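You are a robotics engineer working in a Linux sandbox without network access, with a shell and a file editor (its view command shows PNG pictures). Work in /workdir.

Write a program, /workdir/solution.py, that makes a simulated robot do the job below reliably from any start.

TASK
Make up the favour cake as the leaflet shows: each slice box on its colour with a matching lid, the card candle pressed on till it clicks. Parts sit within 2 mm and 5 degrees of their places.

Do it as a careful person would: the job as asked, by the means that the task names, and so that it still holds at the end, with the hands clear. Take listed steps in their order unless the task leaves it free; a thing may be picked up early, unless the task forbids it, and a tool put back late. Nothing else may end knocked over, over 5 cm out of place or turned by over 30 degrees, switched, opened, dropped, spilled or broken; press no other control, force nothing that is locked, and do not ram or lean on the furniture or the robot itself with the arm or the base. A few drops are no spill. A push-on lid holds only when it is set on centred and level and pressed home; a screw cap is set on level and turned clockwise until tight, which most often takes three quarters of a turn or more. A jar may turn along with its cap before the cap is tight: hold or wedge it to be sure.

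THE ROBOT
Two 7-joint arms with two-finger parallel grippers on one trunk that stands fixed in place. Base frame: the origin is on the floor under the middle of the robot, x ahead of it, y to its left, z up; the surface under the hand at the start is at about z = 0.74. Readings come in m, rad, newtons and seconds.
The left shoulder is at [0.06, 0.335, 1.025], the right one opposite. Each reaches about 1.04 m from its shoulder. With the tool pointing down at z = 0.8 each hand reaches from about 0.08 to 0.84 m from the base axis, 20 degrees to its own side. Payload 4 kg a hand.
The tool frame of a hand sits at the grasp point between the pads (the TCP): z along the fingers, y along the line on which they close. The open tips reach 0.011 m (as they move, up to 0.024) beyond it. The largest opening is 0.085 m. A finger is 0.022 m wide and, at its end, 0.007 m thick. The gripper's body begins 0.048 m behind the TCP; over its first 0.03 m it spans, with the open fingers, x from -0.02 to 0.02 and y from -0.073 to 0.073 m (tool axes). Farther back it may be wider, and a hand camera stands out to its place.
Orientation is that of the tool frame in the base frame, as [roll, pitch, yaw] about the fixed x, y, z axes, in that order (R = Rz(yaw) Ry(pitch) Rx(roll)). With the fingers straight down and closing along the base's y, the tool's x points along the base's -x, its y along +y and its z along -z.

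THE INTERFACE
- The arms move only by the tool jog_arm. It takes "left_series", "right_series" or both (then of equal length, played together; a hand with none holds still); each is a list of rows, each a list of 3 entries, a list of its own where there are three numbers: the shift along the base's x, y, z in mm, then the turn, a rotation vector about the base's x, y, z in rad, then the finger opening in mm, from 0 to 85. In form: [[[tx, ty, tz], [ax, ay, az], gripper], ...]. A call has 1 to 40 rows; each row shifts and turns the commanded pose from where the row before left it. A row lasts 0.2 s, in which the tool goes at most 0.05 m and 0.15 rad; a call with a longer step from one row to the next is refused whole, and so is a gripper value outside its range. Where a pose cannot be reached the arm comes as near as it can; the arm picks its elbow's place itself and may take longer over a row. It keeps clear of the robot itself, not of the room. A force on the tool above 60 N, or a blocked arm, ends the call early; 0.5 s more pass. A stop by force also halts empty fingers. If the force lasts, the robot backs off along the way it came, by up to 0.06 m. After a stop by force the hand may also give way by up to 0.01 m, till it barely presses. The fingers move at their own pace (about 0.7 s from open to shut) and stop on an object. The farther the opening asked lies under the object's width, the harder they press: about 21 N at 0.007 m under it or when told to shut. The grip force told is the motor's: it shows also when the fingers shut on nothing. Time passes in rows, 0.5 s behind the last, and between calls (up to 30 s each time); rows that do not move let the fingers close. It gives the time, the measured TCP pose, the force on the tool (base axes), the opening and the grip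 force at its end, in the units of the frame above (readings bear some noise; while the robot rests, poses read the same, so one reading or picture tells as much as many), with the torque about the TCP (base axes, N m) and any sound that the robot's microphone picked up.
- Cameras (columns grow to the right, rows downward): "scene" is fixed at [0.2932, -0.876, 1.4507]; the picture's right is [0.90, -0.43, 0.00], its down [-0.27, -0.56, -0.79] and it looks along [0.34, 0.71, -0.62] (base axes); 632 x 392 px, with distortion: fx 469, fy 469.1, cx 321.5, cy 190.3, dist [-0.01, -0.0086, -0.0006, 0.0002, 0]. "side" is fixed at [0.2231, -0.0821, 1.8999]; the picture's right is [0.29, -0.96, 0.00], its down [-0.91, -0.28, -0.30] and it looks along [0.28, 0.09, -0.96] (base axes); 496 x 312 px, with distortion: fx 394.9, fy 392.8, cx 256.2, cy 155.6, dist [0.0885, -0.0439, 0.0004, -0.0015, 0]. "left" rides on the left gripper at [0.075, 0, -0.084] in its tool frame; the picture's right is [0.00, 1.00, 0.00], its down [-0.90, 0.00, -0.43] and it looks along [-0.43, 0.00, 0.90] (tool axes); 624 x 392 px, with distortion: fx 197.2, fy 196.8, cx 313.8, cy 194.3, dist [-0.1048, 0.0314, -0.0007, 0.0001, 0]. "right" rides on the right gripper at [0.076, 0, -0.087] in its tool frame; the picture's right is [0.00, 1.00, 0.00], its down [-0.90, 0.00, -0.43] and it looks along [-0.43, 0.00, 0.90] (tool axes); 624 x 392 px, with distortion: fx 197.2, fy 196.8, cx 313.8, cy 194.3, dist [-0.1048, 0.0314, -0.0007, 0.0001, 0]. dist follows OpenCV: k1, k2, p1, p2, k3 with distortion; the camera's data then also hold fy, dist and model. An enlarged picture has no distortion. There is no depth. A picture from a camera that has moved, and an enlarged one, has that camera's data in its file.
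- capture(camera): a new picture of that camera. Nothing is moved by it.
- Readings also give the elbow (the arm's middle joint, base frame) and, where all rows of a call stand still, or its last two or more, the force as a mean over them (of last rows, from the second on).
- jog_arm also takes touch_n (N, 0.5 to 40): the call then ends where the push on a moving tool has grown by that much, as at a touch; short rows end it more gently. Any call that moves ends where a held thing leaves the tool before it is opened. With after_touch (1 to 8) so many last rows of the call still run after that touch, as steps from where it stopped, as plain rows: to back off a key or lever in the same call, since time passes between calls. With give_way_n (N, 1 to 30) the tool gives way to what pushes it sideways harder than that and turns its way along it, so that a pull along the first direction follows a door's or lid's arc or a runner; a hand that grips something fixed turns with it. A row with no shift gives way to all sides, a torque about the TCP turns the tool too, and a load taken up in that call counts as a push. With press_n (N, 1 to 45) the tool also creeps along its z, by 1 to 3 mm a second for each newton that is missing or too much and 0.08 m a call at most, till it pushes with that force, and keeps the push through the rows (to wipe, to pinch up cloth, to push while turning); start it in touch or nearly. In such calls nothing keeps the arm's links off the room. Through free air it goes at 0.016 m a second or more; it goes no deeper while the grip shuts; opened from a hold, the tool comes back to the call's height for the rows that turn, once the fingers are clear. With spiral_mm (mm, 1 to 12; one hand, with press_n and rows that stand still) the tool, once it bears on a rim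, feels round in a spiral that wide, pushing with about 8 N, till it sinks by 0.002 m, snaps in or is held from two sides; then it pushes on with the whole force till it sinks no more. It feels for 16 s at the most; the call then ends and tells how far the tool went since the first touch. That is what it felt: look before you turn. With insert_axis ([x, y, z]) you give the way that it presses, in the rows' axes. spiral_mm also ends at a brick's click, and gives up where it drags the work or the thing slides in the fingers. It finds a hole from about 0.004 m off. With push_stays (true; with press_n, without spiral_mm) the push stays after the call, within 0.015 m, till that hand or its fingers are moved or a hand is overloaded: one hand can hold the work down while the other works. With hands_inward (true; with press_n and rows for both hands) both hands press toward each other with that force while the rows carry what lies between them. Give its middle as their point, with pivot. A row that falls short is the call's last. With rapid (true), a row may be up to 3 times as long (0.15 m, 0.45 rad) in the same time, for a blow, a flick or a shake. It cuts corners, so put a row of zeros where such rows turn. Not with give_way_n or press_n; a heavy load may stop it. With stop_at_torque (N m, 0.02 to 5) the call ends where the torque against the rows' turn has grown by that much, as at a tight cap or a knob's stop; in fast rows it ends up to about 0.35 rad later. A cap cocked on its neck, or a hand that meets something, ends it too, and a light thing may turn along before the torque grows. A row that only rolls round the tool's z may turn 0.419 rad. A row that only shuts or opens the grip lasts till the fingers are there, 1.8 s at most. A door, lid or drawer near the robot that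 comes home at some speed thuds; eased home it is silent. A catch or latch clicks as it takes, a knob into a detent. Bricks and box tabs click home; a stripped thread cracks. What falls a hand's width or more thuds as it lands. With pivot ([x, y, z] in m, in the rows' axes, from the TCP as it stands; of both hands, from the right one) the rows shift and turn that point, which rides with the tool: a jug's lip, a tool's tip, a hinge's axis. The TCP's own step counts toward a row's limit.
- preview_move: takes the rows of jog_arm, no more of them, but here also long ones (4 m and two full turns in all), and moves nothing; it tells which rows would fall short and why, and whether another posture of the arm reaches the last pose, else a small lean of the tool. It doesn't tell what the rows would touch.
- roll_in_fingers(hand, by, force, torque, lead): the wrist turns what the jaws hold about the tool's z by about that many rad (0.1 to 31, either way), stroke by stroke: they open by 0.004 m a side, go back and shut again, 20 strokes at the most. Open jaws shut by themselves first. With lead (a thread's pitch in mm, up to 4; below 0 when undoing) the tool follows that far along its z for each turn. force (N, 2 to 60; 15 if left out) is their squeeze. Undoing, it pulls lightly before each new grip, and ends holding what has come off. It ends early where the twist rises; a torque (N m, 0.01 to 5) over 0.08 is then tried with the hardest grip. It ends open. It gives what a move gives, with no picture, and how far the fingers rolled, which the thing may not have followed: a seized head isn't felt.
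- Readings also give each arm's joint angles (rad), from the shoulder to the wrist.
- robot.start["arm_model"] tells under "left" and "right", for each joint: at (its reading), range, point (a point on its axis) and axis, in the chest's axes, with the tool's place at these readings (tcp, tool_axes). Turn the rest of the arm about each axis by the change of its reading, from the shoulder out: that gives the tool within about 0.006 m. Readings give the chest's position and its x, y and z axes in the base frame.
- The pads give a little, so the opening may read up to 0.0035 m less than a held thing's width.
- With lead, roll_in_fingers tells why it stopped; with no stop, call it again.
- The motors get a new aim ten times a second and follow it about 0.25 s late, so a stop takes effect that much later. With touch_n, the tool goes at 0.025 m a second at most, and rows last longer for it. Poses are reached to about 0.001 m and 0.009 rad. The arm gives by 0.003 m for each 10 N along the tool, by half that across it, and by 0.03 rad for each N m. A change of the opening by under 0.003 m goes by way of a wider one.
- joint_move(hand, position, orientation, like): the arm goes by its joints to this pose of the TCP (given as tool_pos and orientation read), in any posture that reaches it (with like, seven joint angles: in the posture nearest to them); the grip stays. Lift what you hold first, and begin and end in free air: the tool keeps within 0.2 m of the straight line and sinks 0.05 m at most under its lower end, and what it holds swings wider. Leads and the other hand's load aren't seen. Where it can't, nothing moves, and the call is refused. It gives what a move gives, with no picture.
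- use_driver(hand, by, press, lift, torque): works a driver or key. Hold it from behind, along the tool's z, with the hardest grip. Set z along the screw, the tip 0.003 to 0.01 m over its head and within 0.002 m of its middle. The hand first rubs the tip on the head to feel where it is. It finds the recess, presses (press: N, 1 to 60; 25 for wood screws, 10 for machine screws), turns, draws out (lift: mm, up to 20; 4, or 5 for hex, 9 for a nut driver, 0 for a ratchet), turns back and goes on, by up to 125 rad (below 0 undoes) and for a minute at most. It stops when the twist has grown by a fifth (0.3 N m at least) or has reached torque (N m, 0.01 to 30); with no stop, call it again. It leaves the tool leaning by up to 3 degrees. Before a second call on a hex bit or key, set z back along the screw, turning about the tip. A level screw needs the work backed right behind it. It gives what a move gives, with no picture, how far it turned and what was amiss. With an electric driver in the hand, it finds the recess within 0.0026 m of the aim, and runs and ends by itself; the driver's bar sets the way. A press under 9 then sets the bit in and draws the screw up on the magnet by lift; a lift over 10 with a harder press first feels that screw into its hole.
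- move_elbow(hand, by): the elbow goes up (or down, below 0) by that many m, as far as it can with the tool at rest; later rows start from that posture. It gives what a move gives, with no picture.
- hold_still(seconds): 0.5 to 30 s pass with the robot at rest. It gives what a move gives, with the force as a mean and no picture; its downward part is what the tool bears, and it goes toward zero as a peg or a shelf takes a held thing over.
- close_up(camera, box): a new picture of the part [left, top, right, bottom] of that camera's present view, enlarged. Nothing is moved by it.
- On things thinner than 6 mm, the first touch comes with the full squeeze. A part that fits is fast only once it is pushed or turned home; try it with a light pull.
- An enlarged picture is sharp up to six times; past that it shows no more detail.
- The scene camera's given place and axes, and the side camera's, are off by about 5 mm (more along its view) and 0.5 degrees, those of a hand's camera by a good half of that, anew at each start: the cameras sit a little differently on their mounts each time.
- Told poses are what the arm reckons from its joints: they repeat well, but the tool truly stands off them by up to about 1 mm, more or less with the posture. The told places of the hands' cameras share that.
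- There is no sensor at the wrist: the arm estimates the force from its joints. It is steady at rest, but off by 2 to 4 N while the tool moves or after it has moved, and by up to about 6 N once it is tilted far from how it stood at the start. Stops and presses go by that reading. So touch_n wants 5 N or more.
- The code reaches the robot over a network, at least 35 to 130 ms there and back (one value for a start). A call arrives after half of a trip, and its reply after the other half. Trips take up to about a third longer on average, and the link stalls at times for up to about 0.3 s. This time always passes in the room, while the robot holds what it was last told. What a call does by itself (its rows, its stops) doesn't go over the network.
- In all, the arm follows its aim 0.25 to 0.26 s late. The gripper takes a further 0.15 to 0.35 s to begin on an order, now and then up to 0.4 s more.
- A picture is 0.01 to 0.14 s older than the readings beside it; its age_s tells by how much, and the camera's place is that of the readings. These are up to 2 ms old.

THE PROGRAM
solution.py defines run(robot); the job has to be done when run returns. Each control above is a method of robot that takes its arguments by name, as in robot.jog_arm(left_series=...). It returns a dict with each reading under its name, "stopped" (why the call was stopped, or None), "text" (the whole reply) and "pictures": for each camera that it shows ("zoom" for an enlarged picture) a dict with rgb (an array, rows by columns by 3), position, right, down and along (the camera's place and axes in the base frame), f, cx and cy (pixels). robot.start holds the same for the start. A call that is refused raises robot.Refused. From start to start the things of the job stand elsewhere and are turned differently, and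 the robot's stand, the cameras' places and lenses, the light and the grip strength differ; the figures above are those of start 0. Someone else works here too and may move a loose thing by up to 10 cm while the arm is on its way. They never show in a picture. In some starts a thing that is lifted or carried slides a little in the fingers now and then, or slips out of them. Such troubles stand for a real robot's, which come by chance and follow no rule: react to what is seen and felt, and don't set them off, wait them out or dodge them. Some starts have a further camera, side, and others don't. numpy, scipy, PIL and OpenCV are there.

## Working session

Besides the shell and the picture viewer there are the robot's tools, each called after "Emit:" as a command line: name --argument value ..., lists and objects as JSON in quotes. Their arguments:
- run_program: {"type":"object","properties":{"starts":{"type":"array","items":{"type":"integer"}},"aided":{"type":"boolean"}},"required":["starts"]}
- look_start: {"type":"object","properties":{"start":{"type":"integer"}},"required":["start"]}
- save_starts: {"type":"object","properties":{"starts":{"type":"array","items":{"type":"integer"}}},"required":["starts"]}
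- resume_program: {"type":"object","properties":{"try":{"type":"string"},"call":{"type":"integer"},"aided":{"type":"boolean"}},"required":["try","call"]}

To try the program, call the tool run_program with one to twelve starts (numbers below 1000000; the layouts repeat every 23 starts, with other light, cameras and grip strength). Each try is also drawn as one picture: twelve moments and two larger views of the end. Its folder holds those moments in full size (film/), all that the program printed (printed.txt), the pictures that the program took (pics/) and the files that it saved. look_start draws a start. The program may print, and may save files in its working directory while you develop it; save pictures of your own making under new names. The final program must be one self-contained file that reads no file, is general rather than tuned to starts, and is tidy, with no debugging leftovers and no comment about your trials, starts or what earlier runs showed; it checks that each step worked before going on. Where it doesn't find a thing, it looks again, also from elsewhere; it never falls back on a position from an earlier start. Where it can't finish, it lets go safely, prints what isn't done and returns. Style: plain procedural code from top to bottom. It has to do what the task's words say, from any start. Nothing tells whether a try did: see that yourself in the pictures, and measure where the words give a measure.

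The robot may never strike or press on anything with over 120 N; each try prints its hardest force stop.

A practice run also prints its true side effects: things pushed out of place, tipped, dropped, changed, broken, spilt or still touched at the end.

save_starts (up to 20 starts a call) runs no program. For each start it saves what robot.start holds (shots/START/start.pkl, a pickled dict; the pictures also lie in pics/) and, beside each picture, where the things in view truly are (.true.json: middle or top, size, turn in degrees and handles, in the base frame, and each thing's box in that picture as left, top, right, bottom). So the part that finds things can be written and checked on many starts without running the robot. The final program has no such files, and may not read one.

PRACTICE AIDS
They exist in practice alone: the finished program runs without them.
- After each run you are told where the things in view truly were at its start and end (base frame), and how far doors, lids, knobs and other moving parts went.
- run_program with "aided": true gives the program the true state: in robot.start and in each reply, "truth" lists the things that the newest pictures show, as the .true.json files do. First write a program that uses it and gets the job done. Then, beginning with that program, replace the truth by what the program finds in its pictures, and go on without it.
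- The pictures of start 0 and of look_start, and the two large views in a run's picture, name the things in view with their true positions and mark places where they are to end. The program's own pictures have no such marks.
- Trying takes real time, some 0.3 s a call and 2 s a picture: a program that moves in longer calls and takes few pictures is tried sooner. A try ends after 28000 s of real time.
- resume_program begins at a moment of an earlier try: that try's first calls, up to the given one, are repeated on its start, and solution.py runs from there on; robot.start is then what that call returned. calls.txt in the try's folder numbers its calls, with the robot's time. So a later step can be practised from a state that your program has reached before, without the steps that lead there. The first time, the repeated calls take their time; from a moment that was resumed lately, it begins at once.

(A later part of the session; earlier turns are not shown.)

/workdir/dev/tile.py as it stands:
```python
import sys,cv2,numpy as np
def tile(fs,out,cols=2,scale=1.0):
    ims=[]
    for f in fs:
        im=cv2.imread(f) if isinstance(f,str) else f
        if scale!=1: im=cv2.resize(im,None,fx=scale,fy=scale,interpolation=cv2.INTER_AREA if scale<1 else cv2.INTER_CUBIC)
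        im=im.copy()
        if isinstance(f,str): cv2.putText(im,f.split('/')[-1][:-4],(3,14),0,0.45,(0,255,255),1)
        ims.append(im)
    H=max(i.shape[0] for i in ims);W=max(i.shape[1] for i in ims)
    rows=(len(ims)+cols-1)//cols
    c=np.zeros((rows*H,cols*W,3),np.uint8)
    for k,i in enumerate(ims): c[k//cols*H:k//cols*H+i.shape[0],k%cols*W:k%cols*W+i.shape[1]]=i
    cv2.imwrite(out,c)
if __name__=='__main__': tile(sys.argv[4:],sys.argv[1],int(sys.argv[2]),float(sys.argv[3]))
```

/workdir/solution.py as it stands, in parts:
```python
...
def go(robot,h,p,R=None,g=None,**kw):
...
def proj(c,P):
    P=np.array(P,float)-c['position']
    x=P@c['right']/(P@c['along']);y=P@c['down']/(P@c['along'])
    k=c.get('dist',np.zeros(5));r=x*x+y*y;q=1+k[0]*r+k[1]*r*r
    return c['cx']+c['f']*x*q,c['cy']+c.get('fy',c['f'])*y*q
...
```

View /workdir/out/a.png

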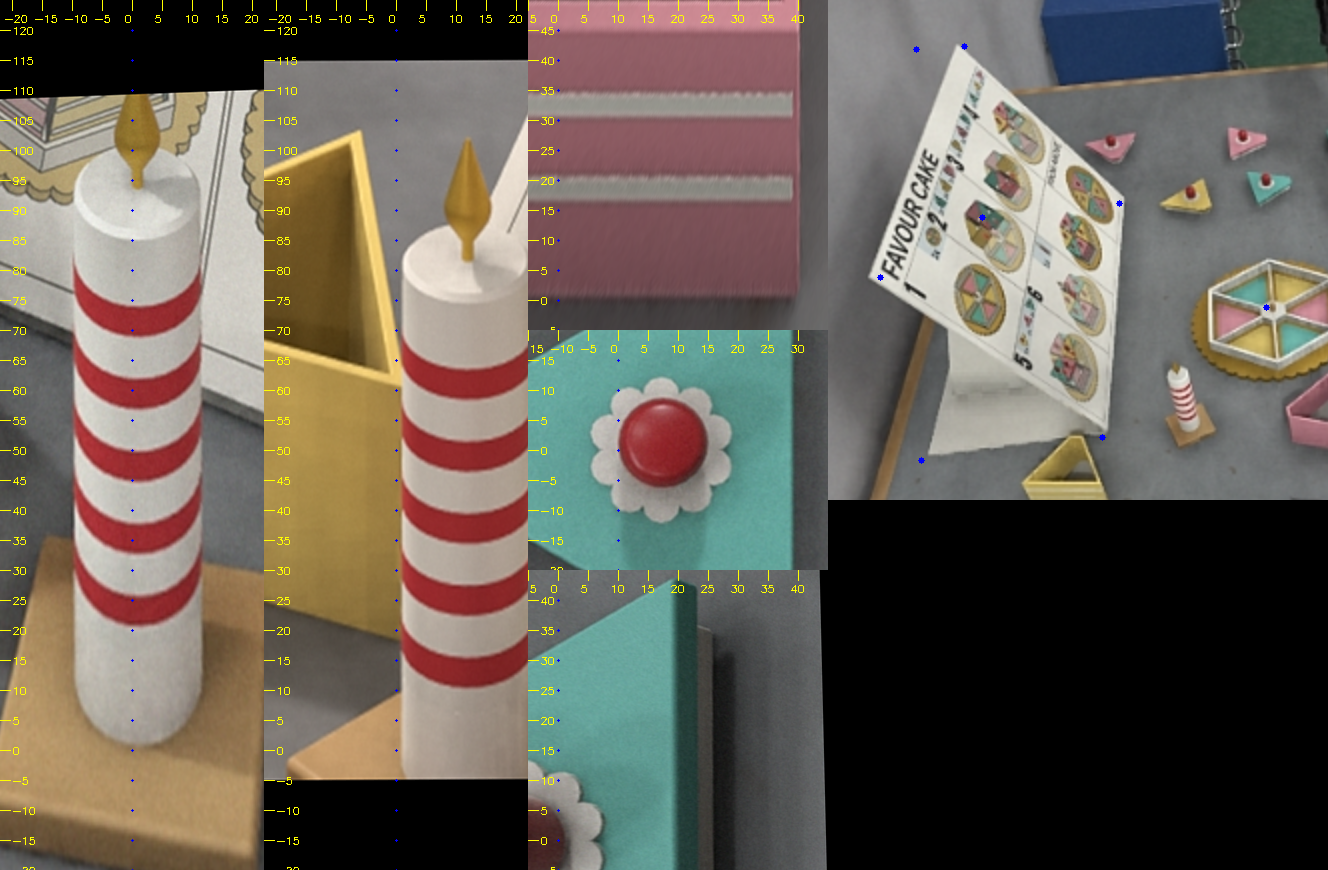

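```bash
cd /workdir
cat > dev/p1.py <<'E'
"""Make up the favour cake: six slice boxes, their six lids, then the candle.

Things are located by fitting the edges of their known shapes to enlarged
pictures of the hand cameras. A part and its place are measured in one and the
same picture before the part goes in, and again after it has been let go.
Lengths are in mm, angles in rad, and a pose is a 4 x 4 matrix.
"""
import cv2
import numpy as np
from numpy.linalg import inv, norm
from scipy.optimize import least_squares
from scipy.spatial import ConvexHull
from scipy.spatial.transform import Rotation

TABLE = 740.0
UP = np.array([0.0, 0.0, 1.0])
SIXTH = np.pi / 3

SIDE = {"left": 1, "right": -1}
SHOULDER = {hand: np.array([60.0, 330.0 * side, 1025.0]) for hand, side in SIDE.items()}
UPPER_ARM, FOREARM, WRIST_TO_TCP, TCP_TO_TIP = 421.0, 314.3, 309.5, 24.0

HUES = {"pink": (350, 28), "yellow": (47, 22), "teal": (172, 24)}  # middle, half width (deg)
HELD_WIDTH = {"box": 2.4, "lid": 14.0, "candle": 22.0}
KNOB_X = 6.9
CANDLE_BANDS = 20.0 + 12.0 * np.arange(5)


# ---------------------------------------------------------------- poses

def frame(position=(0, 0, 0), turn=(0, 0, 0)):
    pose = np.eye(4)
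    pose[:3, :3] = Rotation.from_rotvec(turn).as_matrix()
    pose[:3, 3] = position
    return pose


def frame_from_axes(position, y, z):
    pose = frame(position)
    z = unit(z)
    x = unit(np.cross(y, z))
    pose[:3, :3] = np.column_stack([x, np.cross(z, x), z])
    return pose


def unit(vector):
    return np.asarray(vector) / norm(vector, axis=-1, keepdims=True)


def moved(pose, points):
    return np.asarray(points) @ pose[:3, :3].T + pose[:3, 3]


def raised(pose, height):
    return frame(UP * height) @ pose


def about(pivot, step):
    """The motion that shifts by step[:3] and turns by step[3:] about the pivot."""
    return frame(pivot + step[:3], step[3:]) @ frame(-pivot)


def step_between(start, end):
    turn = Rotation.from_matrix(end[:3, :3] @ start[:3, :3].T).as_rotvec()
    return np.r_[end[:3, 3] - start[:3, 3], turn]


def yaw_of(pose):
    return np.arctan2(pose[1, 0], pose[0, 0])


def on_table(x, y, yaw):
    return frame((x, y, TABLE), UP * yaw)


# ---------------------------------------------------------------- shapes

def wedge(inset):
    """Outline of a slice about its middle; x runs from the blunt tip to the back."""
    x = np.array([-29 + inset, 29 - inset, 29 - inset, -29 + inset])
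    return np.column_stack([x, (x + 40.5 - 2 * inset) * np.tan(SIXTH / 2) * [-1, -1, 1, 1]])


def polygon(radius, corners):
    angles = (np.arange(corners) + 0.5) * 2 * np.pi / corners
    return radius * np.column_stack([np.cos(angles), np.sin(angles)])


def hexagon(apothem):
    return polygon(apothem / np.cos(SIXTH / 2), 6)


def rectangle(x0, x1, y0, y1):
    return np.array([(x0, y0), (x1, y0), (x1, y1), (x0, y1)], float)


def at_height(outline, z):
    return np.column_stack([outline, np.full(len(outline), float(z))])


def solid(*corner_sets):
    """A convex body, with its corners and its face planes."""
    corners = np.vstack(corner_sets)
    hull = ConvexHull(corners)
    return {"corners": corners[hull.vertices], "planes": np.unique(hull.equations.round(5), axis=0)}


def prism(outline, low, high):
    return solid(at_height(outline, low), at_height(outline, high))


def walls(outer, inner, low, high):
    return [prism(np.vstack([outer[[i - 1, i]], inner[[i - 1, i]]]), low, high)
            for i in range(len(outer))]


def loops(outline, *heights):
    return [at_height(outline[[i - 1, i]], z) for z in heights for i in range(len(outline))]


def skin(solids, spacing=9.0):
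    """Points spread over the surfaces of the solids, with all their corners."""
    points = []
    for body in solids:
        for triangle in body["corners"][ConvexHull(body["corners"]).simplices]:
            n = int(norm(triangle - np.roll(triangle, 1, 0), axis=1).max() / spacing) + 1
            mix = [(i, j, n - i - j) for i in range(n + 1) for j in range(n + 1 - i)]
            points.append(np.array(mix) @ triangle / n)
    points = np.vstack(points)
    keep = np.unique(np.round(points / spacing), axis=0, return_index=True)[1]
    return np.vstack([points[keep]] + [body["corners"] for body in solids])


def shape(solids, lines=(), spacing=3.0, column=None):
    """A thing's bodies, and its edges as rows of point and direction.

    column (x, radius, low, high) is an upright cylinder: its outline depends on the view.
    """
    edges = []
    for a, b in lines:
        count = max(1, int(norm(b - a) / spacing))
        edges += [np.r_[a + (b - a) * (i + 0.5) / count, unit(b - a)] for i in range(count)]
    return {"solids": solids, "hull": solid(*[body["corners"] for body in solids]),
            "skin": skin(solids), "edges": np.array(edges), "column": column}


def box_shape():
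    outer, inner = wedge(0), wedge(HELD_WIDTH["box"])
    uprights = [np.array([(x, y, 0), (x, y, 45)]) for x, y in outer]
    stripes = [at_height([(29, -36), (29, 36)], z) for z in (16, 20, 30, 34)]
    lines = loops(outer, 0, 45) + loops(inner, 0, 45) + uprights + stripes
    return shape(walls(outer, inner, 0, 45), lines)


def lid_shape():
    knob = prism(polygon(7, 12) + (KNOB_X, 0), 12, 28)
    return shape([prism(wedge(3.2), 0, 8), prism(wedge(0), 8, 12), knob],
                 loops(wedge(0), 8, 12) + loops(wedge(3.2), 0), 2.0, (KNOB_X, 7, 14, 24))


def candle_shape():
    rings = loops(polygon(11.05, 32), 0, *CANDLE_BANDS, *(CANDLE_BANDS + 5))
    return shape([prism(polygon(11.1, 24), 0, 85), prism(polygon(4, 6), 85, 105)],
                 rings + loops(polygon(10.6, 32), 84.7), column=(0, 11, 2, 82))


def board_shape():
    outer, inner, hub = hexagon(79.5), hexagon(75.5), hexagon(15.5)
    solids = [prism(polygon(104, 24), 0, 6), prism(hub, 6, 16), prism(polygon(4, 8), 16, 28)]
    lines = loops(outer, 6, 20) + loops(inner, 6, 20) + loops(hub, 16)
    for k in range(6):
        rib = moved(frame(turn=UP * (k + 0.5) * SIXTH), at_height(rectangle(18, 86, -1.5, 1.5), 0))
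        patch = moved(frame(turn=UP * k * SIXTH), at_height(wedge(4) + (45.5, 0), 0))
        solids.append(prism(rib[:, :2], 6, 16))
        lines += loops(rib[:, :2], 6, 16)[1::2] + loops(patch[:, :2], 6.3)
    return shape(solids + walls(outer, inner, 6, 20), lines, 4.0)


def finger_solids(opening):
    """Pads, fingers and links in the tool frame, at this opening."""
    half = opening / 2
    tip = TCP_TO_TIP - 57.2 + np.sqrt(57.2 ** 2 - (half - 5) ** 2)
    sections = [[(11, half, half + 7, tip), (11, half, half + 7, tip - 38)],
                [(8, half, half + 13, tip - 7), (8, half, half + 16, tip - 38)],
                [(14, half, half + 33, tip - 38), (14, 45, 75 - 0.25 * (42.5 - half), -72)],
                [(20, half, half + 15, tip - 39), (20, 0, 28, -75)]]
    return [solid(*[at_height(rectangle(-x, x, side * y0, side * y1), z) for x, y0, y1, z in ends])
            for ends in sections for side in (-1, 1)] + [prism(rectangle(-20, 20, -75, 75), -92, -64)]


SHAPES = {
    "box": box_shape(), "lid": lid_shape(), "candle": candle_shape(), "board": board_shape(),
    "block": shape([prism(polygon(32, 12), 0, 8), prism(polygon(4, 8), 8, 20)]),
    "leaflet": shape([solid(at_height(rectangle(0, 193, -210, 210), 0),
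                            at_height(rectangle(135, 193, -210, 210), 265))]),
}
HAND_BODY = skin([prism(polygon(47, 12), -350, -72), prism(rectangle(-60, 106, -26, 26), -125, -72),
                  prism(rectangle(0, 88, -50, 50), -170, -120)], 14.0)


E
cat > dev/p2.py <<'E'
# ---------------------------------------------------------------- pictures

def camera_pose(picture):
    return frame_from_axes(np.array(picture["position"]) * 1000, picture["down"], picture["along"])


def lens_matrix(picture):
    return np.array([(picture["f"], 0, picture["cx"]),
                     (0, picture.get("fy", picture["f"]), picture["cy"]), (0, 0, 1)])


def make_view(picture, mount_error, grey):
    """A picture without distortion or colour cast, with its corrected camera pose."""
    lens, rgb = lens_matrix(picture), np.ascontiguousarray(picture["rgb"], np.uint8)
    if picture.get("dist") is not None:
        rgb = cv2.undistort(rgb, lens, np.array(picture["dist"], float))
    rgb = rgb.astype(np.float32)
    smooth = cv2.GaussianBlur(np.sqrt(rgb + 8), (0, 0), 0.8)
    slopes = [cv2.Scharr(smooth, cv2.CV_32F, dx, 1 - dx, scale=1 / 32) for dx in (1, 0)]
    return {"rgb": rgb / np.float32(grey), "slopes": slopes, "lens": lens,
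            "pose": camera_pose(picture) @ mount_error, "fingers": []}


def project(view, points):
    seen = moved(inv(view["pose"]), points) @ view["lens"].T
    return seen[..., :2] / np.maximum(seen[..., 2:], 1e-3)


def onto_plane(view, pixels, z):
    """Where the rays through these pixels come down to the height z."""
    pixels = np.asarray(pixels, float)
    rays = np.concatenate([pixels, np.ones_like(pixels[..., :1])], -1)
    rays = rays @ (view["pose"][:3, :3] @ inv(view["lens"])).T
    eye = view["pose"][:3, 3]
    return eye + rays * (z - eye[2]) / np.minimum(rays[..., 2:], -1e-3)


def in_picture(view, pixels, border=3):
    size = np.array(view["rgb"].shape[1::-1])
    return ((pixels >= border) & (pixels <= size - 1 - border)).all(-1)


def sample(image, pixels):
    """Interpolated values of an image at an array of pixels."""
    flat = pixels.reshape(-1, 2).astype(np.float32)
    grid = np.pad(flat, ((0, -len(flat) % 1024), (0, 0))).reshape(-1, 1024, 2)
    values = cv2.remap(image.astype(np.float32), grid, None, cv2.INTER_LINEAR)
    values = values.reshape((-1,) + image.shape[2:])[:len(flat)]
    return values.reshape(pixels.shape[:-1] + image.shape[2:])


def placed(solids, pose, margin):
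    """Face planes in the base frame of solids at this pose, grown by the margin."""
    return [body["planes"] @ inv(pose) - (0, 0, 0, margin) for body in solids]


def bodies(things, margin):
    return [planes for thing in things
            for planes in placed(SHAPES[thing["kind"]]["solids"], thing["pose"], margin)]


def hidden(view, points, blockers):
    """Which points lie behind the fingers or behind any of the blockers."""
    covered = np.zeros(len(points), bool)
    for planes in blockers + view["fingers"]:
        here = points @ planes[:, :3].T + planes[:, 3]
        eye = planes @ view["pose"][:, 3]
        crossing = here / (here - eye + 1e-9)
        enter = np.where(here > 0, np.where(eye > 0, 2, crossing), 0).max(1)
        leave = np.where((here <= 0) & (eye > 0), crossing, 1).min(1)
        covered |= enter < leave
    return covered


def colour_masks(view):
    blurred = cv2.GaussianBlur(view["rgb"], (0, 0), 0.7)
    hue, saturation, value = cv2.split(cv2.cvtColor(blurred, cv2.COLOR_RGB2HSV))
    vivid = (saturation > 0.2) & (saturation * value > 12)
    return {name: vivid & (abs((hue - middle + 180) % 360 - 180) < width)
            for name, (middle, width) in HUES.items()}


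def table_grey(view):
    """The colour cast of a camera, from the grey table under it."""
    x, y = np.mgrid[380:800:6, -350:350:6]
    points = at_height(np.column_stack([x.ravel(), y.ravel()]), TABLE)
    pixels = project(view, points)
    colours = sample(view["rgb"], pixels[in_picture(view, pixels) & ~hidden(view, points, [])]) + 1
    return np.median(colours / colours.mean(1, keepdims=True), axis=0)


# ---------------------------------------------------------------- fitting shapes to edges

def visible_edges(view, things, others):
    """Points and directions, in the base frame, of the edges that the camera can see."""
    points, directions = [], []
    for thing in things:
        edges, column = SHAPES[thing["kind"]]["edges"], SHAPES[thing["kind"]]["column"]
        if column:
            x, radius, low, high = column
            eye = moved(inv(thing["pose"]), view["pose"][:3, 3]) - (x, 0, 0)
            flank = np.arccos(min(1.0, radius / norm(eye[:2])))
            sides = [(x + radius * np.cos(angle), radius * np.sin(angle), z, 0, 0, 1)
                     for angle in np.arctan2(eye[1], eye[0]) + np.array([-flank, flank])
                     for z in np.arange(low, high, 2.0)]
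            edges = np.vstack([edges, sides])
        points.append(moved(thing["pose"], edges[:, :3]))
        directions.append(edges[:, 3:] @ thing["pose"][:3, :3].T)
    points, directions = np.vstack(points), np.vstack(directions)
    end_on = abs((unit(points - view["pose"][:3, 3]) * directions).sum(1)) > 0.95
    covered = hidden(view, points, bodies(things, -0.05) + bodies(others, 1.0))
    seen = np.flatnonzero(in_picture(view, project(view, points)) & ~end_on & ~covered)
    seen = seen[::len(seen) // 700 + 1]
    return points[seen], directions[seen]


def nearby_edges(view, pixels, normals, reach):
    """Offsets and weights of the picture's strongest edges along each normal."""
    along = normals[:, ::-1] * (1, -1)
    offsets = np.arange(-reach, reach + 1)
    grid = (pixels[:, None, None] + offsets[:, None, None] * normals[:, None, None]
            + np.arange(-3, 4, 1.5)[:, None] * along[:, None, None])
    slopes = np.stack([sample(image, grid).mean(2) for image in view["slopes"]], -1)
    across = norm(np.einsum("nkcd,nd->nkc", slopes, normals), axis=2)
    askew = norm(np.einsum("nkcd,nd->nkc", slopes, along), axis=2)[:, 1:-1]
    grain = max(np.median(norm(view["slopes"][0][::4, ::4], axis=2)), 0.015)
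    before, peak, after = across[:, :-2], across[:, 1:-1], across[:, 2:]
    is_edge = (peak > before) & (peak >= after) & (askew < 0.5 * peak) & (peak > 1.5 * grain)
    weights = is_edge * peak ** 2 / (peak ** 2 + (2.5 * grain) ** 2)
    places = offsets[1:-1] + 0.5 * (after - before) / np.maximum(2 * peak - before - after, 1e-6)
    best = np.argsort(-weights, axis=1)[:, :3 + reach // 10]
    return np.take_along_axis(places * is_edge, best, 1), np.take_along_axis(weights, best, 1)


def climb(steps, jacobian, places, weights, prior, spread, widths):
    """Improve many pose steps at once, each toward the edges nearest to it; give the best."""
    products = (jacobian[:, :, None] * jacobian[:, None, :]).reshape(len(jacobian), 36)
    rows = np.arange(len(jacobian))
    for width in widths:
        misses = (steps @ jacobian.T)[:, :, None] - places
        support = weights / (1 + (misses / width) ** 2) ** 2
        nearest, support = places[rows, support.argmax(2)], support.max(2)
        trust = support / (2 * width) ** 2
        normal = (trust @ products).reshape(-1, 6, 6) + np.diag(spread ** -2.0)
        pull = (trust * nearest) @ jacobian + prior / spread ** 2
        steps = np.linalg.solve(normal, pull[:, :, None])[:, :, 0]
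    merit = support.mean(1) - 0.003 * (((steps - prior) / spread) ** 2).sum(1)
    return steps[merit.argmax()]


def fit(view, things, others, spread, pivot=None):
    """Fit things, as one rigid body, to the picture.

    spread is the expected error of their pose: three shifts and three turns about the pivot.
    Returns the motion to where they are seen, and the share of their edges found there.
    """
    spread = np.array(spread, float)
    pivot = things[0]["pose"][:3, 3] if pivot is None else pivot
    random = np.random.default_rng(0)
    total = np.zeros(6)
    for scale, count in ((1.0, 240), (0.25, 60), (0.0, 1)):
        motion = about(pivot, total)
        trial = [dict(thing, pose=motion @ thing["pose"]) for thing in things]
        points, directions = visible_edges(view, trial, others)
        if len(points) < 30:
            return np.eye(4), 0.0
        pixels = project(view, points)
        normals = unit(project(view, points + 0.1 * directions) - pixels)[:, ::-1] * (1, -1)
        nudged = [project(view, moved(about(pivot + total[:3], step), points))
                  for step in 1e-4 * np.eye(6)]
        jacobian = ((np.array(nudged) - pixels) * normals).sum(2).T / 1e-4
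        swing = scale * np.median(norm(jacobian * spread, axis=1))
        places, weights = nearby_edges(view, pixels, normals, int(min(3 * swing, 90)) + 5)
        steps = random.normal(size=(count, 6)) * spread * scale * np.linspace(0, 1.6, count)[:, None]
        widths = np.r_[np.geomspace(max(swing / 2, 1.5), 1.5, 7), 1.5, 1.5]
        step = climb(steps, jacobian, places, weights, -total, spread, widths)
        total += step
    found = weights * (abs((jacobian @ step)[:, None] - places) < 1.3)
    return about(pivot, total), found.max(1).mean()


# ---------------------------------------------------------------- finding things

def guess_board(view):
    """The middle of the board, from its golden rim, and its turn, from the coloured patches."""
    x, y = np.mgrid[200:1000:2, -500:500:2]
    pixels = project(view, np.stack([x, y, np.full(x.shape, TABLE + 6)], -1))
    maps = {name: sample(mask, pixels) for name, mask in colour_masks(view).items()}
    patches = maps["pink"] + maps["teal"]
    radius = 2 * np.hypot(*np.mgrid[-62:63, -62:63])
    rim, beyond, inside = [np.float32((radius > a) & (radius < b))
                           for a, b in ((88, 103), (107, 122), (25, 70))]
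    merit = cv2.filter2D(maps["yellow"], -1, rim / rim.sum() - beyond / beyond.sum())
    merit += np.minimum(cv2.filter2D(patches, -1, inside / inside.sum()), 0.25)
    best = np.unravel_index(merit.argmax(), merit.shape)
    spokes = (x - x[best]) + 1j * (y - y[best])
    rosette = patches * (abs(spokes) > 30) * (abs(spokes) < 68) * np.exp(6j * np.angle(spokes))
    return on_table(x[best], y[best], np.angle(rosette.sum()) / 6) if merit[best] > 0.5 else None


def patch_colours(view, board):
    """The colour of each of the board's six pockets."""
    masks = colour_masks(view)
    spots = at_height(np.vstack([wedge(inset) for inset in (9, 12, 15, 18)]) + (45.5, 0), 6)
    pockets = [project(view, moved(board @ frame(turn=UP * k * SIXTH), spots)) for k in range(6)]
    return [max(masks, key=lambda name: sample(masks[name], pixels).sum()) for pixels in pockets]


def find_leaflet(views):
    """The pose of the leaflet's foot: a pale sloping sheet against a darker room."""
    width, height = np.linspace(-200, 200, 21), np.linspace(20, 280, 12)
    outline = np.vstack([np.column_stack([0 * width, width])]
                        + [np.column_stack([height, 0 * height + y]) for y in (-210, 210)])
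    inward = np.repeat([(1, 0), (0, 1), (0, -1)], [21, 12, 12], axis=0)
    sheet = np.array([unit((135.0, 0, 265.0)), (0, 1, 0)])
    best = np.array([860.0, 0.0, 0.0])
    for span, grid, band in (((170, 300, 0.3), (35, 41, 11), 12), ((12, 18, 0.06), (9, 9, 9), 5)):
        axes = [middle + np.linspace(-s, s, n) for middle, s, n in zip(best, span, grid)]
        shifts = np.stack(np.meshgrid(axes[0], axes[1], [0], indexing="ij"), -1).reshape(-1, 3)
        probes = np.stack([outline + band * inward, outline - band * inward]) @ sheet
        merit = np.zeros((len(shifts), len(axes[2])))
        for view in views:
            paper = cv2.morphologyEx(view["rgb"].min(2), cv2.MORPH_CLOSE, np.ones((3, 3)))
            paleness = np.log(np.maximum(paper, 0.8 * np.median(paper) + 1))
            for k, yaw in enumerate(axes[2]):
                pixels = project(view, moved(on_table(0, 0, yaw), probes) + shifts[:, None, None])
                pale = sample(paleness, pixels)
                contrast = np.clip(pale[:, 0] - pale[:, 1], -0.4, 0.4) / 0.4
                merit[:, k] += (contrast * in_picture(view, pixels).all(1)).mean(1) / len(views)
        place, k = np.unravel_index(merit.argmax(), merit.shape)
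        best = np.r_[shifts[place, :2], axes[2][k]]
    return on_table(*best) if merit.max() > 0.3 else None


def strange_blobs(view, known):
    """Coloured blobs of about a part's size that no known thing accounts for."""
    blockers = [planes for thing in known for planes in placed(
        [SHAPES[thing["kind"]]["hull"]], thing["pose"], 10 if thing["kind"] == "leaflet" else 4)]
    blobs = []
    for colour, mask in colour_masks(view).items():
        rows, columns = np.nonzero(mask)
        behind = hidden(view, onto_plane(view, np.column_stack([columns, rows]), TABLE), blockers)
        mask[rows[behind], columns[behind]] = False
        mask = cv2.morphologyEx(np.uint8(mask), cv2.MORPH_CLOSE, np.ones((5, 5), np.uint8))
        for contour in cv2.findContours(mask, cv2.RETR_EXTERNAL, cv2.CHAIN_APPROX_SIMPLE)[0]:
            outline = cv2.convexHull(contour)[:, 0].astype(float)
            flat = np.float32(onto_plane(view, outline, TABLE + 20)[:, :2])
            (x, y), sides, _ = cv2.minAreaRect(flat)
            if 14 < min(sides) and 25 < max(sides) < 190 and 200 < x < 1060 and abs(y) < 680:
                blobs.append({"colour": colour, "outline": outline,
                              "middle": np.array([x, y, TABLE + 20])})
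    return blobs


def resting_poses(kind):
    """The ways in which a part can lie on the table, its middle over the origin."""
    hull = SHAPES[kind]["hull"]
    middle = np.array({"box": (5, 0, 22), "lid": (7, 0, 8), "candle": (0, 0, 42)}[kind])
    poses = []
    for plane in hull["planes"]:
        foot = middle - plane[:3] * (plane[:3] @ middle + plane[3])
        if (hull["planes"] @ np.r_[foot, 1]).max() < 0.01:
            pose = frame(turn=Rotation.align_vectors([-UP], [plane[:3]])[0].as_rotvec())
            poses.append(pose @ frame(-foot))
    return poses


def guess_from_outline(view, blob, kind, rest):
    """Misfit and pose of the turn of a resting part whose outline is most like the blob's."""
    compass = polygon(1, 48)
    extent = (blob["outline"] @ compass.T).max(0)
    poses = np.array([on_table(*blob["middle"][:2], yaw) @ rest
                      for yaw in np.arange(0, 2 * np.pi, 0.07)])
    corners = SHAPES[kind]["hull"]["corners"]
    for _ in range(4):
        points = corners @ poses[:, :3, :3].transpose(0, 2, 1) + poses[:, None, :3, 3]
        misfit = extent - (project(view, points) @ compass.T).max(1)
        middles = points.mean(1)
        wanted = project(view, middles) + misfit @ compass / 24
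        poses[:, :3, 3] += onto_plane(view, wanted, middles[0, 2]) - middles
    misfit = abs(misfit).mean(1) / (extent + np.roll(extent, 24)).mean()
    return misfit.min(), poses[misfit.argmin()]


def guess_standing_candle(view, near):
    """Where five red bands stand over one another, at the height of the peg block."""
    red = colour_masks(view)["pink"]
    x, y = np.mgrid[-110:110:1.5, -110:110:1.5]
    feet = at_height(np.column_stack([x.ravel(), y.ravel()]) + near[:2], TABLE + 8)
    front = unit((view["pose"][:3, 3] - feet) * (1, 1, 0))
    heights = np.r_[CANDLE_BANDS + 2.5, CANDLE_BANDS - 3.5, 77]
    merit = 0
    for angle in (-0.7, 0, 0.7):
        surface = feet + 11 * moved(frame(turn=UP * angle), front)
        redness = sample(red, project(view, surface[:, None] + heights[:, None] * UP))
        merit = merit + (redness[:, :5].mean(1) - redness[:, 5:].mean(1)) / 3
    return frame(feet[merit.argmax()]) if merit.max() > 0.5 else None


def recognise(view, blob, known):
    """The part that a blob shows, or None."""
    ranked = sorted(((*guess_from_outline(view, blob, kind, rest), kind)
                     for kind in ("box", "lid") for rest in resting_poses(kind)),
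                    key=lambda guess: guess[0])
    best, best_share = None, 0.6
    for misfit, pose, kind in ranked[:5]:
        if misfit < min(0.06, 2 * ranked[0][0] + 0.005):
            part = {"kind": kind, "colour": blob["colour"], "pose": pose}
            motion, share = fit(view, [part], known, (2, 2, 1.5, 0.01, 0.01, 0.05))
            share += 0.04 * (pose[2, 2] > 0.9) - 3 * misfit
            if share > best_share:
                best, best_share = dict(part, pose=motion @ pose), share
    return best


E
cat > dev/t1.py <<'E'
import pickle,json,glob,time,sys
sys.path.insert(0,'dev')
from tile import tile
t=time.time()
exec(open('dev/p1.py').read()+open('dev/p2.py').read())
print('load',time.time()-t,len(HAND_BODY),{k:(len(v['skin']),len(v['edges'])) for k,v in SHAPES.items()},[[round(p[2,2],2) for p in resting_poses(k)] for k in('box','lid')])
def draw(view,things,others,k=2):
    im=cv2.resize(np.clip(view['rgb'],0,255).astype(np.uint8)[...,::-1],None,fx=k,fy=k,interpolation=cv2.INTER_CUBIC)
    for u in project(view,visible_edges(view,things,others)[0]): cv2.circle(im,tuple(((u+.5)*k-.5).round().astype(int)),1,(255,0,0),-1)
    return im
def tool(s,h): return frame(np.array(s[h+'_tool_pos'])*1000,Rotation.from_euler('xyz',s[h+'_orientation']).as_rotvec())
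if __name__=='__main__':
  L=pickle.load(open('runs/006_start0/log.pkl','rb'))
  E=dict(left=frame((0,0,-11),(-.009,-.003,.003)),right=frame((2,1,3.3),(-.003,-.004,.006)))
  def V(l):
    v=make_view(l['pic'],E[l['cam']],1);v['fingers']=placed(finger_solids(l['s'][l['cam']+'_width']*1000),tool(l['s'],l['cam']),1.5);return v
  D=np.radians;board=dict(kind='board',pose=on_table(615,-20,0));ims=[]
  def F(v,th,oth,sp):
    t=time.time();m,s=fit(v,th,oth,sp);th=[dict(x,pose=m@x['pose']) for x in th];p=th[0]['pose']
    print(th[0]['kind'],p[:3,3].round(2),np.degrees(Rotation.from_matrix(p[:3,:3]).as_euler('xyz')).round(2),round(s,2),round(time.time()-t,2));return th
  T=(4,4,1,.005,.005,.07);H=(3,3,3,.06,.06,.06)
  for i in(0,1,2):
    v=V(L[i]);b=F(v,[dict(kind='box',pose=on_table(548,188,D(50)))],[],T)
  v=V(L[3]);b=F(v,[dict(kind='box',pose=raised(on_table(547,190,D(52)),33))],[],H);ims.append(draw(v,b,[]))
  for i,z in((4,35),(5,6),(6,6)):
    v=V(L[i]);b=F(v,[dict(kind='box',pose=raised(on_table(572,-22,D(183)),z))],[board],H);c=F(v,[board],b,T)
    if i==4: ims.append(draw(v,b+c,[]))
  v=V(L[7]);l=F(v,[dict(kind='lid',pose=on_table(554,-253,D(3)))],[],T);ims.append(draw(v,l,[]))
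  v=V(L[8]);l=F(v,[dict(kind='lid',pose=raised(on_table(554,-253,D(3)),62))],[],H)
  for i,z in((9,62),(10,43)):
    v=V(L[i]);l=F(v,[dict(kind='lid',pose=raised(on_table(572,-22,D(183)),z))],[board],H);c=F(v,[board,dict(kind='box',pose=raised(on_table(569.5,-20,D(180)),6))],l,T)
    if i==9: ims.append(draw(v,l+c,[]))
  v=V(L[11]);p=guess_standing_candle(v,np.array([790,80]));print(p[:3,3]);l=F(v,[dict(kind='candle',pose=p)],[],T);ims.append(draw(v,l,[]))
  L5=pickle.load(open('runs/005_start0/log.pkl','rb'))
  for i in (7,10,12,21,23,26):
    v=V(L5[i]);t=time.time()
    for b in strange_blobs(v,[board]):
        r=recognise(v,b,[board]);print(i,b['colour'],r and (r['kind'],r['pose'][:3,3].round(1),round(np.degrees(yaw_of(r['pose'])),1),r['pose'][2,2].round(2)),round(time.time()-t,1))
  tile(ims,'out/a.png',2,.55)
  ims=[]
  for l in L5[-3:]:
    v=make_view(l['pic'],frame((0,0,0),(0,0,0)),1);im=(255*(l['pic']['rgb'][...,::-1]/255.)**0.6).astype(np.uint8).copy()
    for b in finger_solids(l['s']['right_width']*1000)+[prism(polygon(47, 12), -350, -72), prism(rectangle(-60, 106, -26, 26), -125, -72),prism(rectangle(0, 88, -50, 50), -170, -120)]:
        cv2.polylines(im,[cv2.convexHull((project(v,moved(tool(l['s'],'right'),b['corners']))+(14,4)).astype(np.int32))],True,(0,255,0))
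    ims.append(im[:,100:520])
  tile(ims,'out/b.png',3,1)
E
python3 dev/t1.py
```

```text
load 0.45554065704345703 863 {'box': (202, 436), 'lid': (138, 320), 'candle': (145, 384), 'board': (1242, 1216), 'block': (139, 0), 'leaflet': (5033, 0)} [[np.float64(0.0), np.float64(0.0), np.float64(0.0), np.float64(1.0), np.float64(-1.0), np.float64(0.0)], [np.float64(0.0), np.float64(0.0), np.float64(0.0), np.float64(-0.88), np.float64(-0.73), np.float64(-0.73), np.float64(-0.9), np.float64(1.0), np.float64(-1.0), np.float64(-0.9), np.float64(-0.93), np.float64(-0.93), np.float64(-0.69), np.float64(0.37), np.float64(0.0)]]
box [543.16 195.49 741.46] [ 4.000e-02 -1.000e-01  5.522e+01] 0.9 0.11
box [543.2  195.5  741.16] [ 5.000e-02 -8.000e-02  5.517e+01] 0.83 0.09
box [542.38 195.02 740.93] [-1.000e-02  8.000e-02  5.465e+01] 0.91 0.07
box [542.88 194.89 777.18] [-5.000e-02 -2.000e-01  5.449e+01] 0.91 0.06
box [570.16 -20.86 776.29] [  -0.36    0.25 -179.59] 0.91 0.04
board [616.15 -21.07 740.48] [-0.05 -0.11  0.03] 0.93 0.18
box [570.76 -22.4  746.9 ] [   0.28    0.56 -179.25] 0.81 0.04
board [616.08 -21.31 740.75] [-0.06 -0.13  0.01] 0.92 0.18
box [570.13 -21.76 747.18] [   0.55    0.52 -179.79] 0.94 0.05
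board [615.87 -21.13 740.06] [-0.03 -0.07  0.  ] 0.9 0.2
lid [ 548.43 -255.77  741.47] [0.01 0.04 6.63] 0.96 0.06
lid [ 548.04 -256.14  804.44] [0.98 0.75 5.89] 0.95 0.05
lid [571.4  -20.46 803.55] [ -0.98  -0.29 179.37] 0.93 0.05
board [617.17 -20.2  740.72] [ 0.1  -0.33  0.07] 0.86 0.16
lid [572.93 -21.14 783.05] [  -2.84    2.19 -179.25] 0.89 0.05
board [617.12 -19.99 741.18] [ 0.02 -0.15 -0.1 ] 0.89 0.14
[758.   73.5 748. ]
candle [759.41  73.59 748.5 ] [-0.02  0.08 -0.  ] 0.96 0.06
7 pink ('box', array([547. , 192.5, 741.5]), np.float64(55.3), np.float64(1.0)) 0.3
10 pink ('box', array([545.3, 195.9, 742. ]), np.float64(55.3), np.float64(1.0)) 0.6
12 pink ('box', array([543.6, 190.8, 742.1]), np.float64(55.2), np.float64(1.0)) 0.3
21 pink None 0.2
21 pink None 0.3
21 yellow None 0.3
21 yellow None 0.3
21 yellow None 0.6
21 yellow None 0.6
21 yellow None 0.7
23 teal ('lid', array([ 550.5, -257.8,  740.5]), np.float64(6.7), np.float64(1.0)) 0.2
26 teal ('lid', array([ 548.2, -256.2,  741. ]), np.float64(6.7), np.float64(1.0)) 0.3
```

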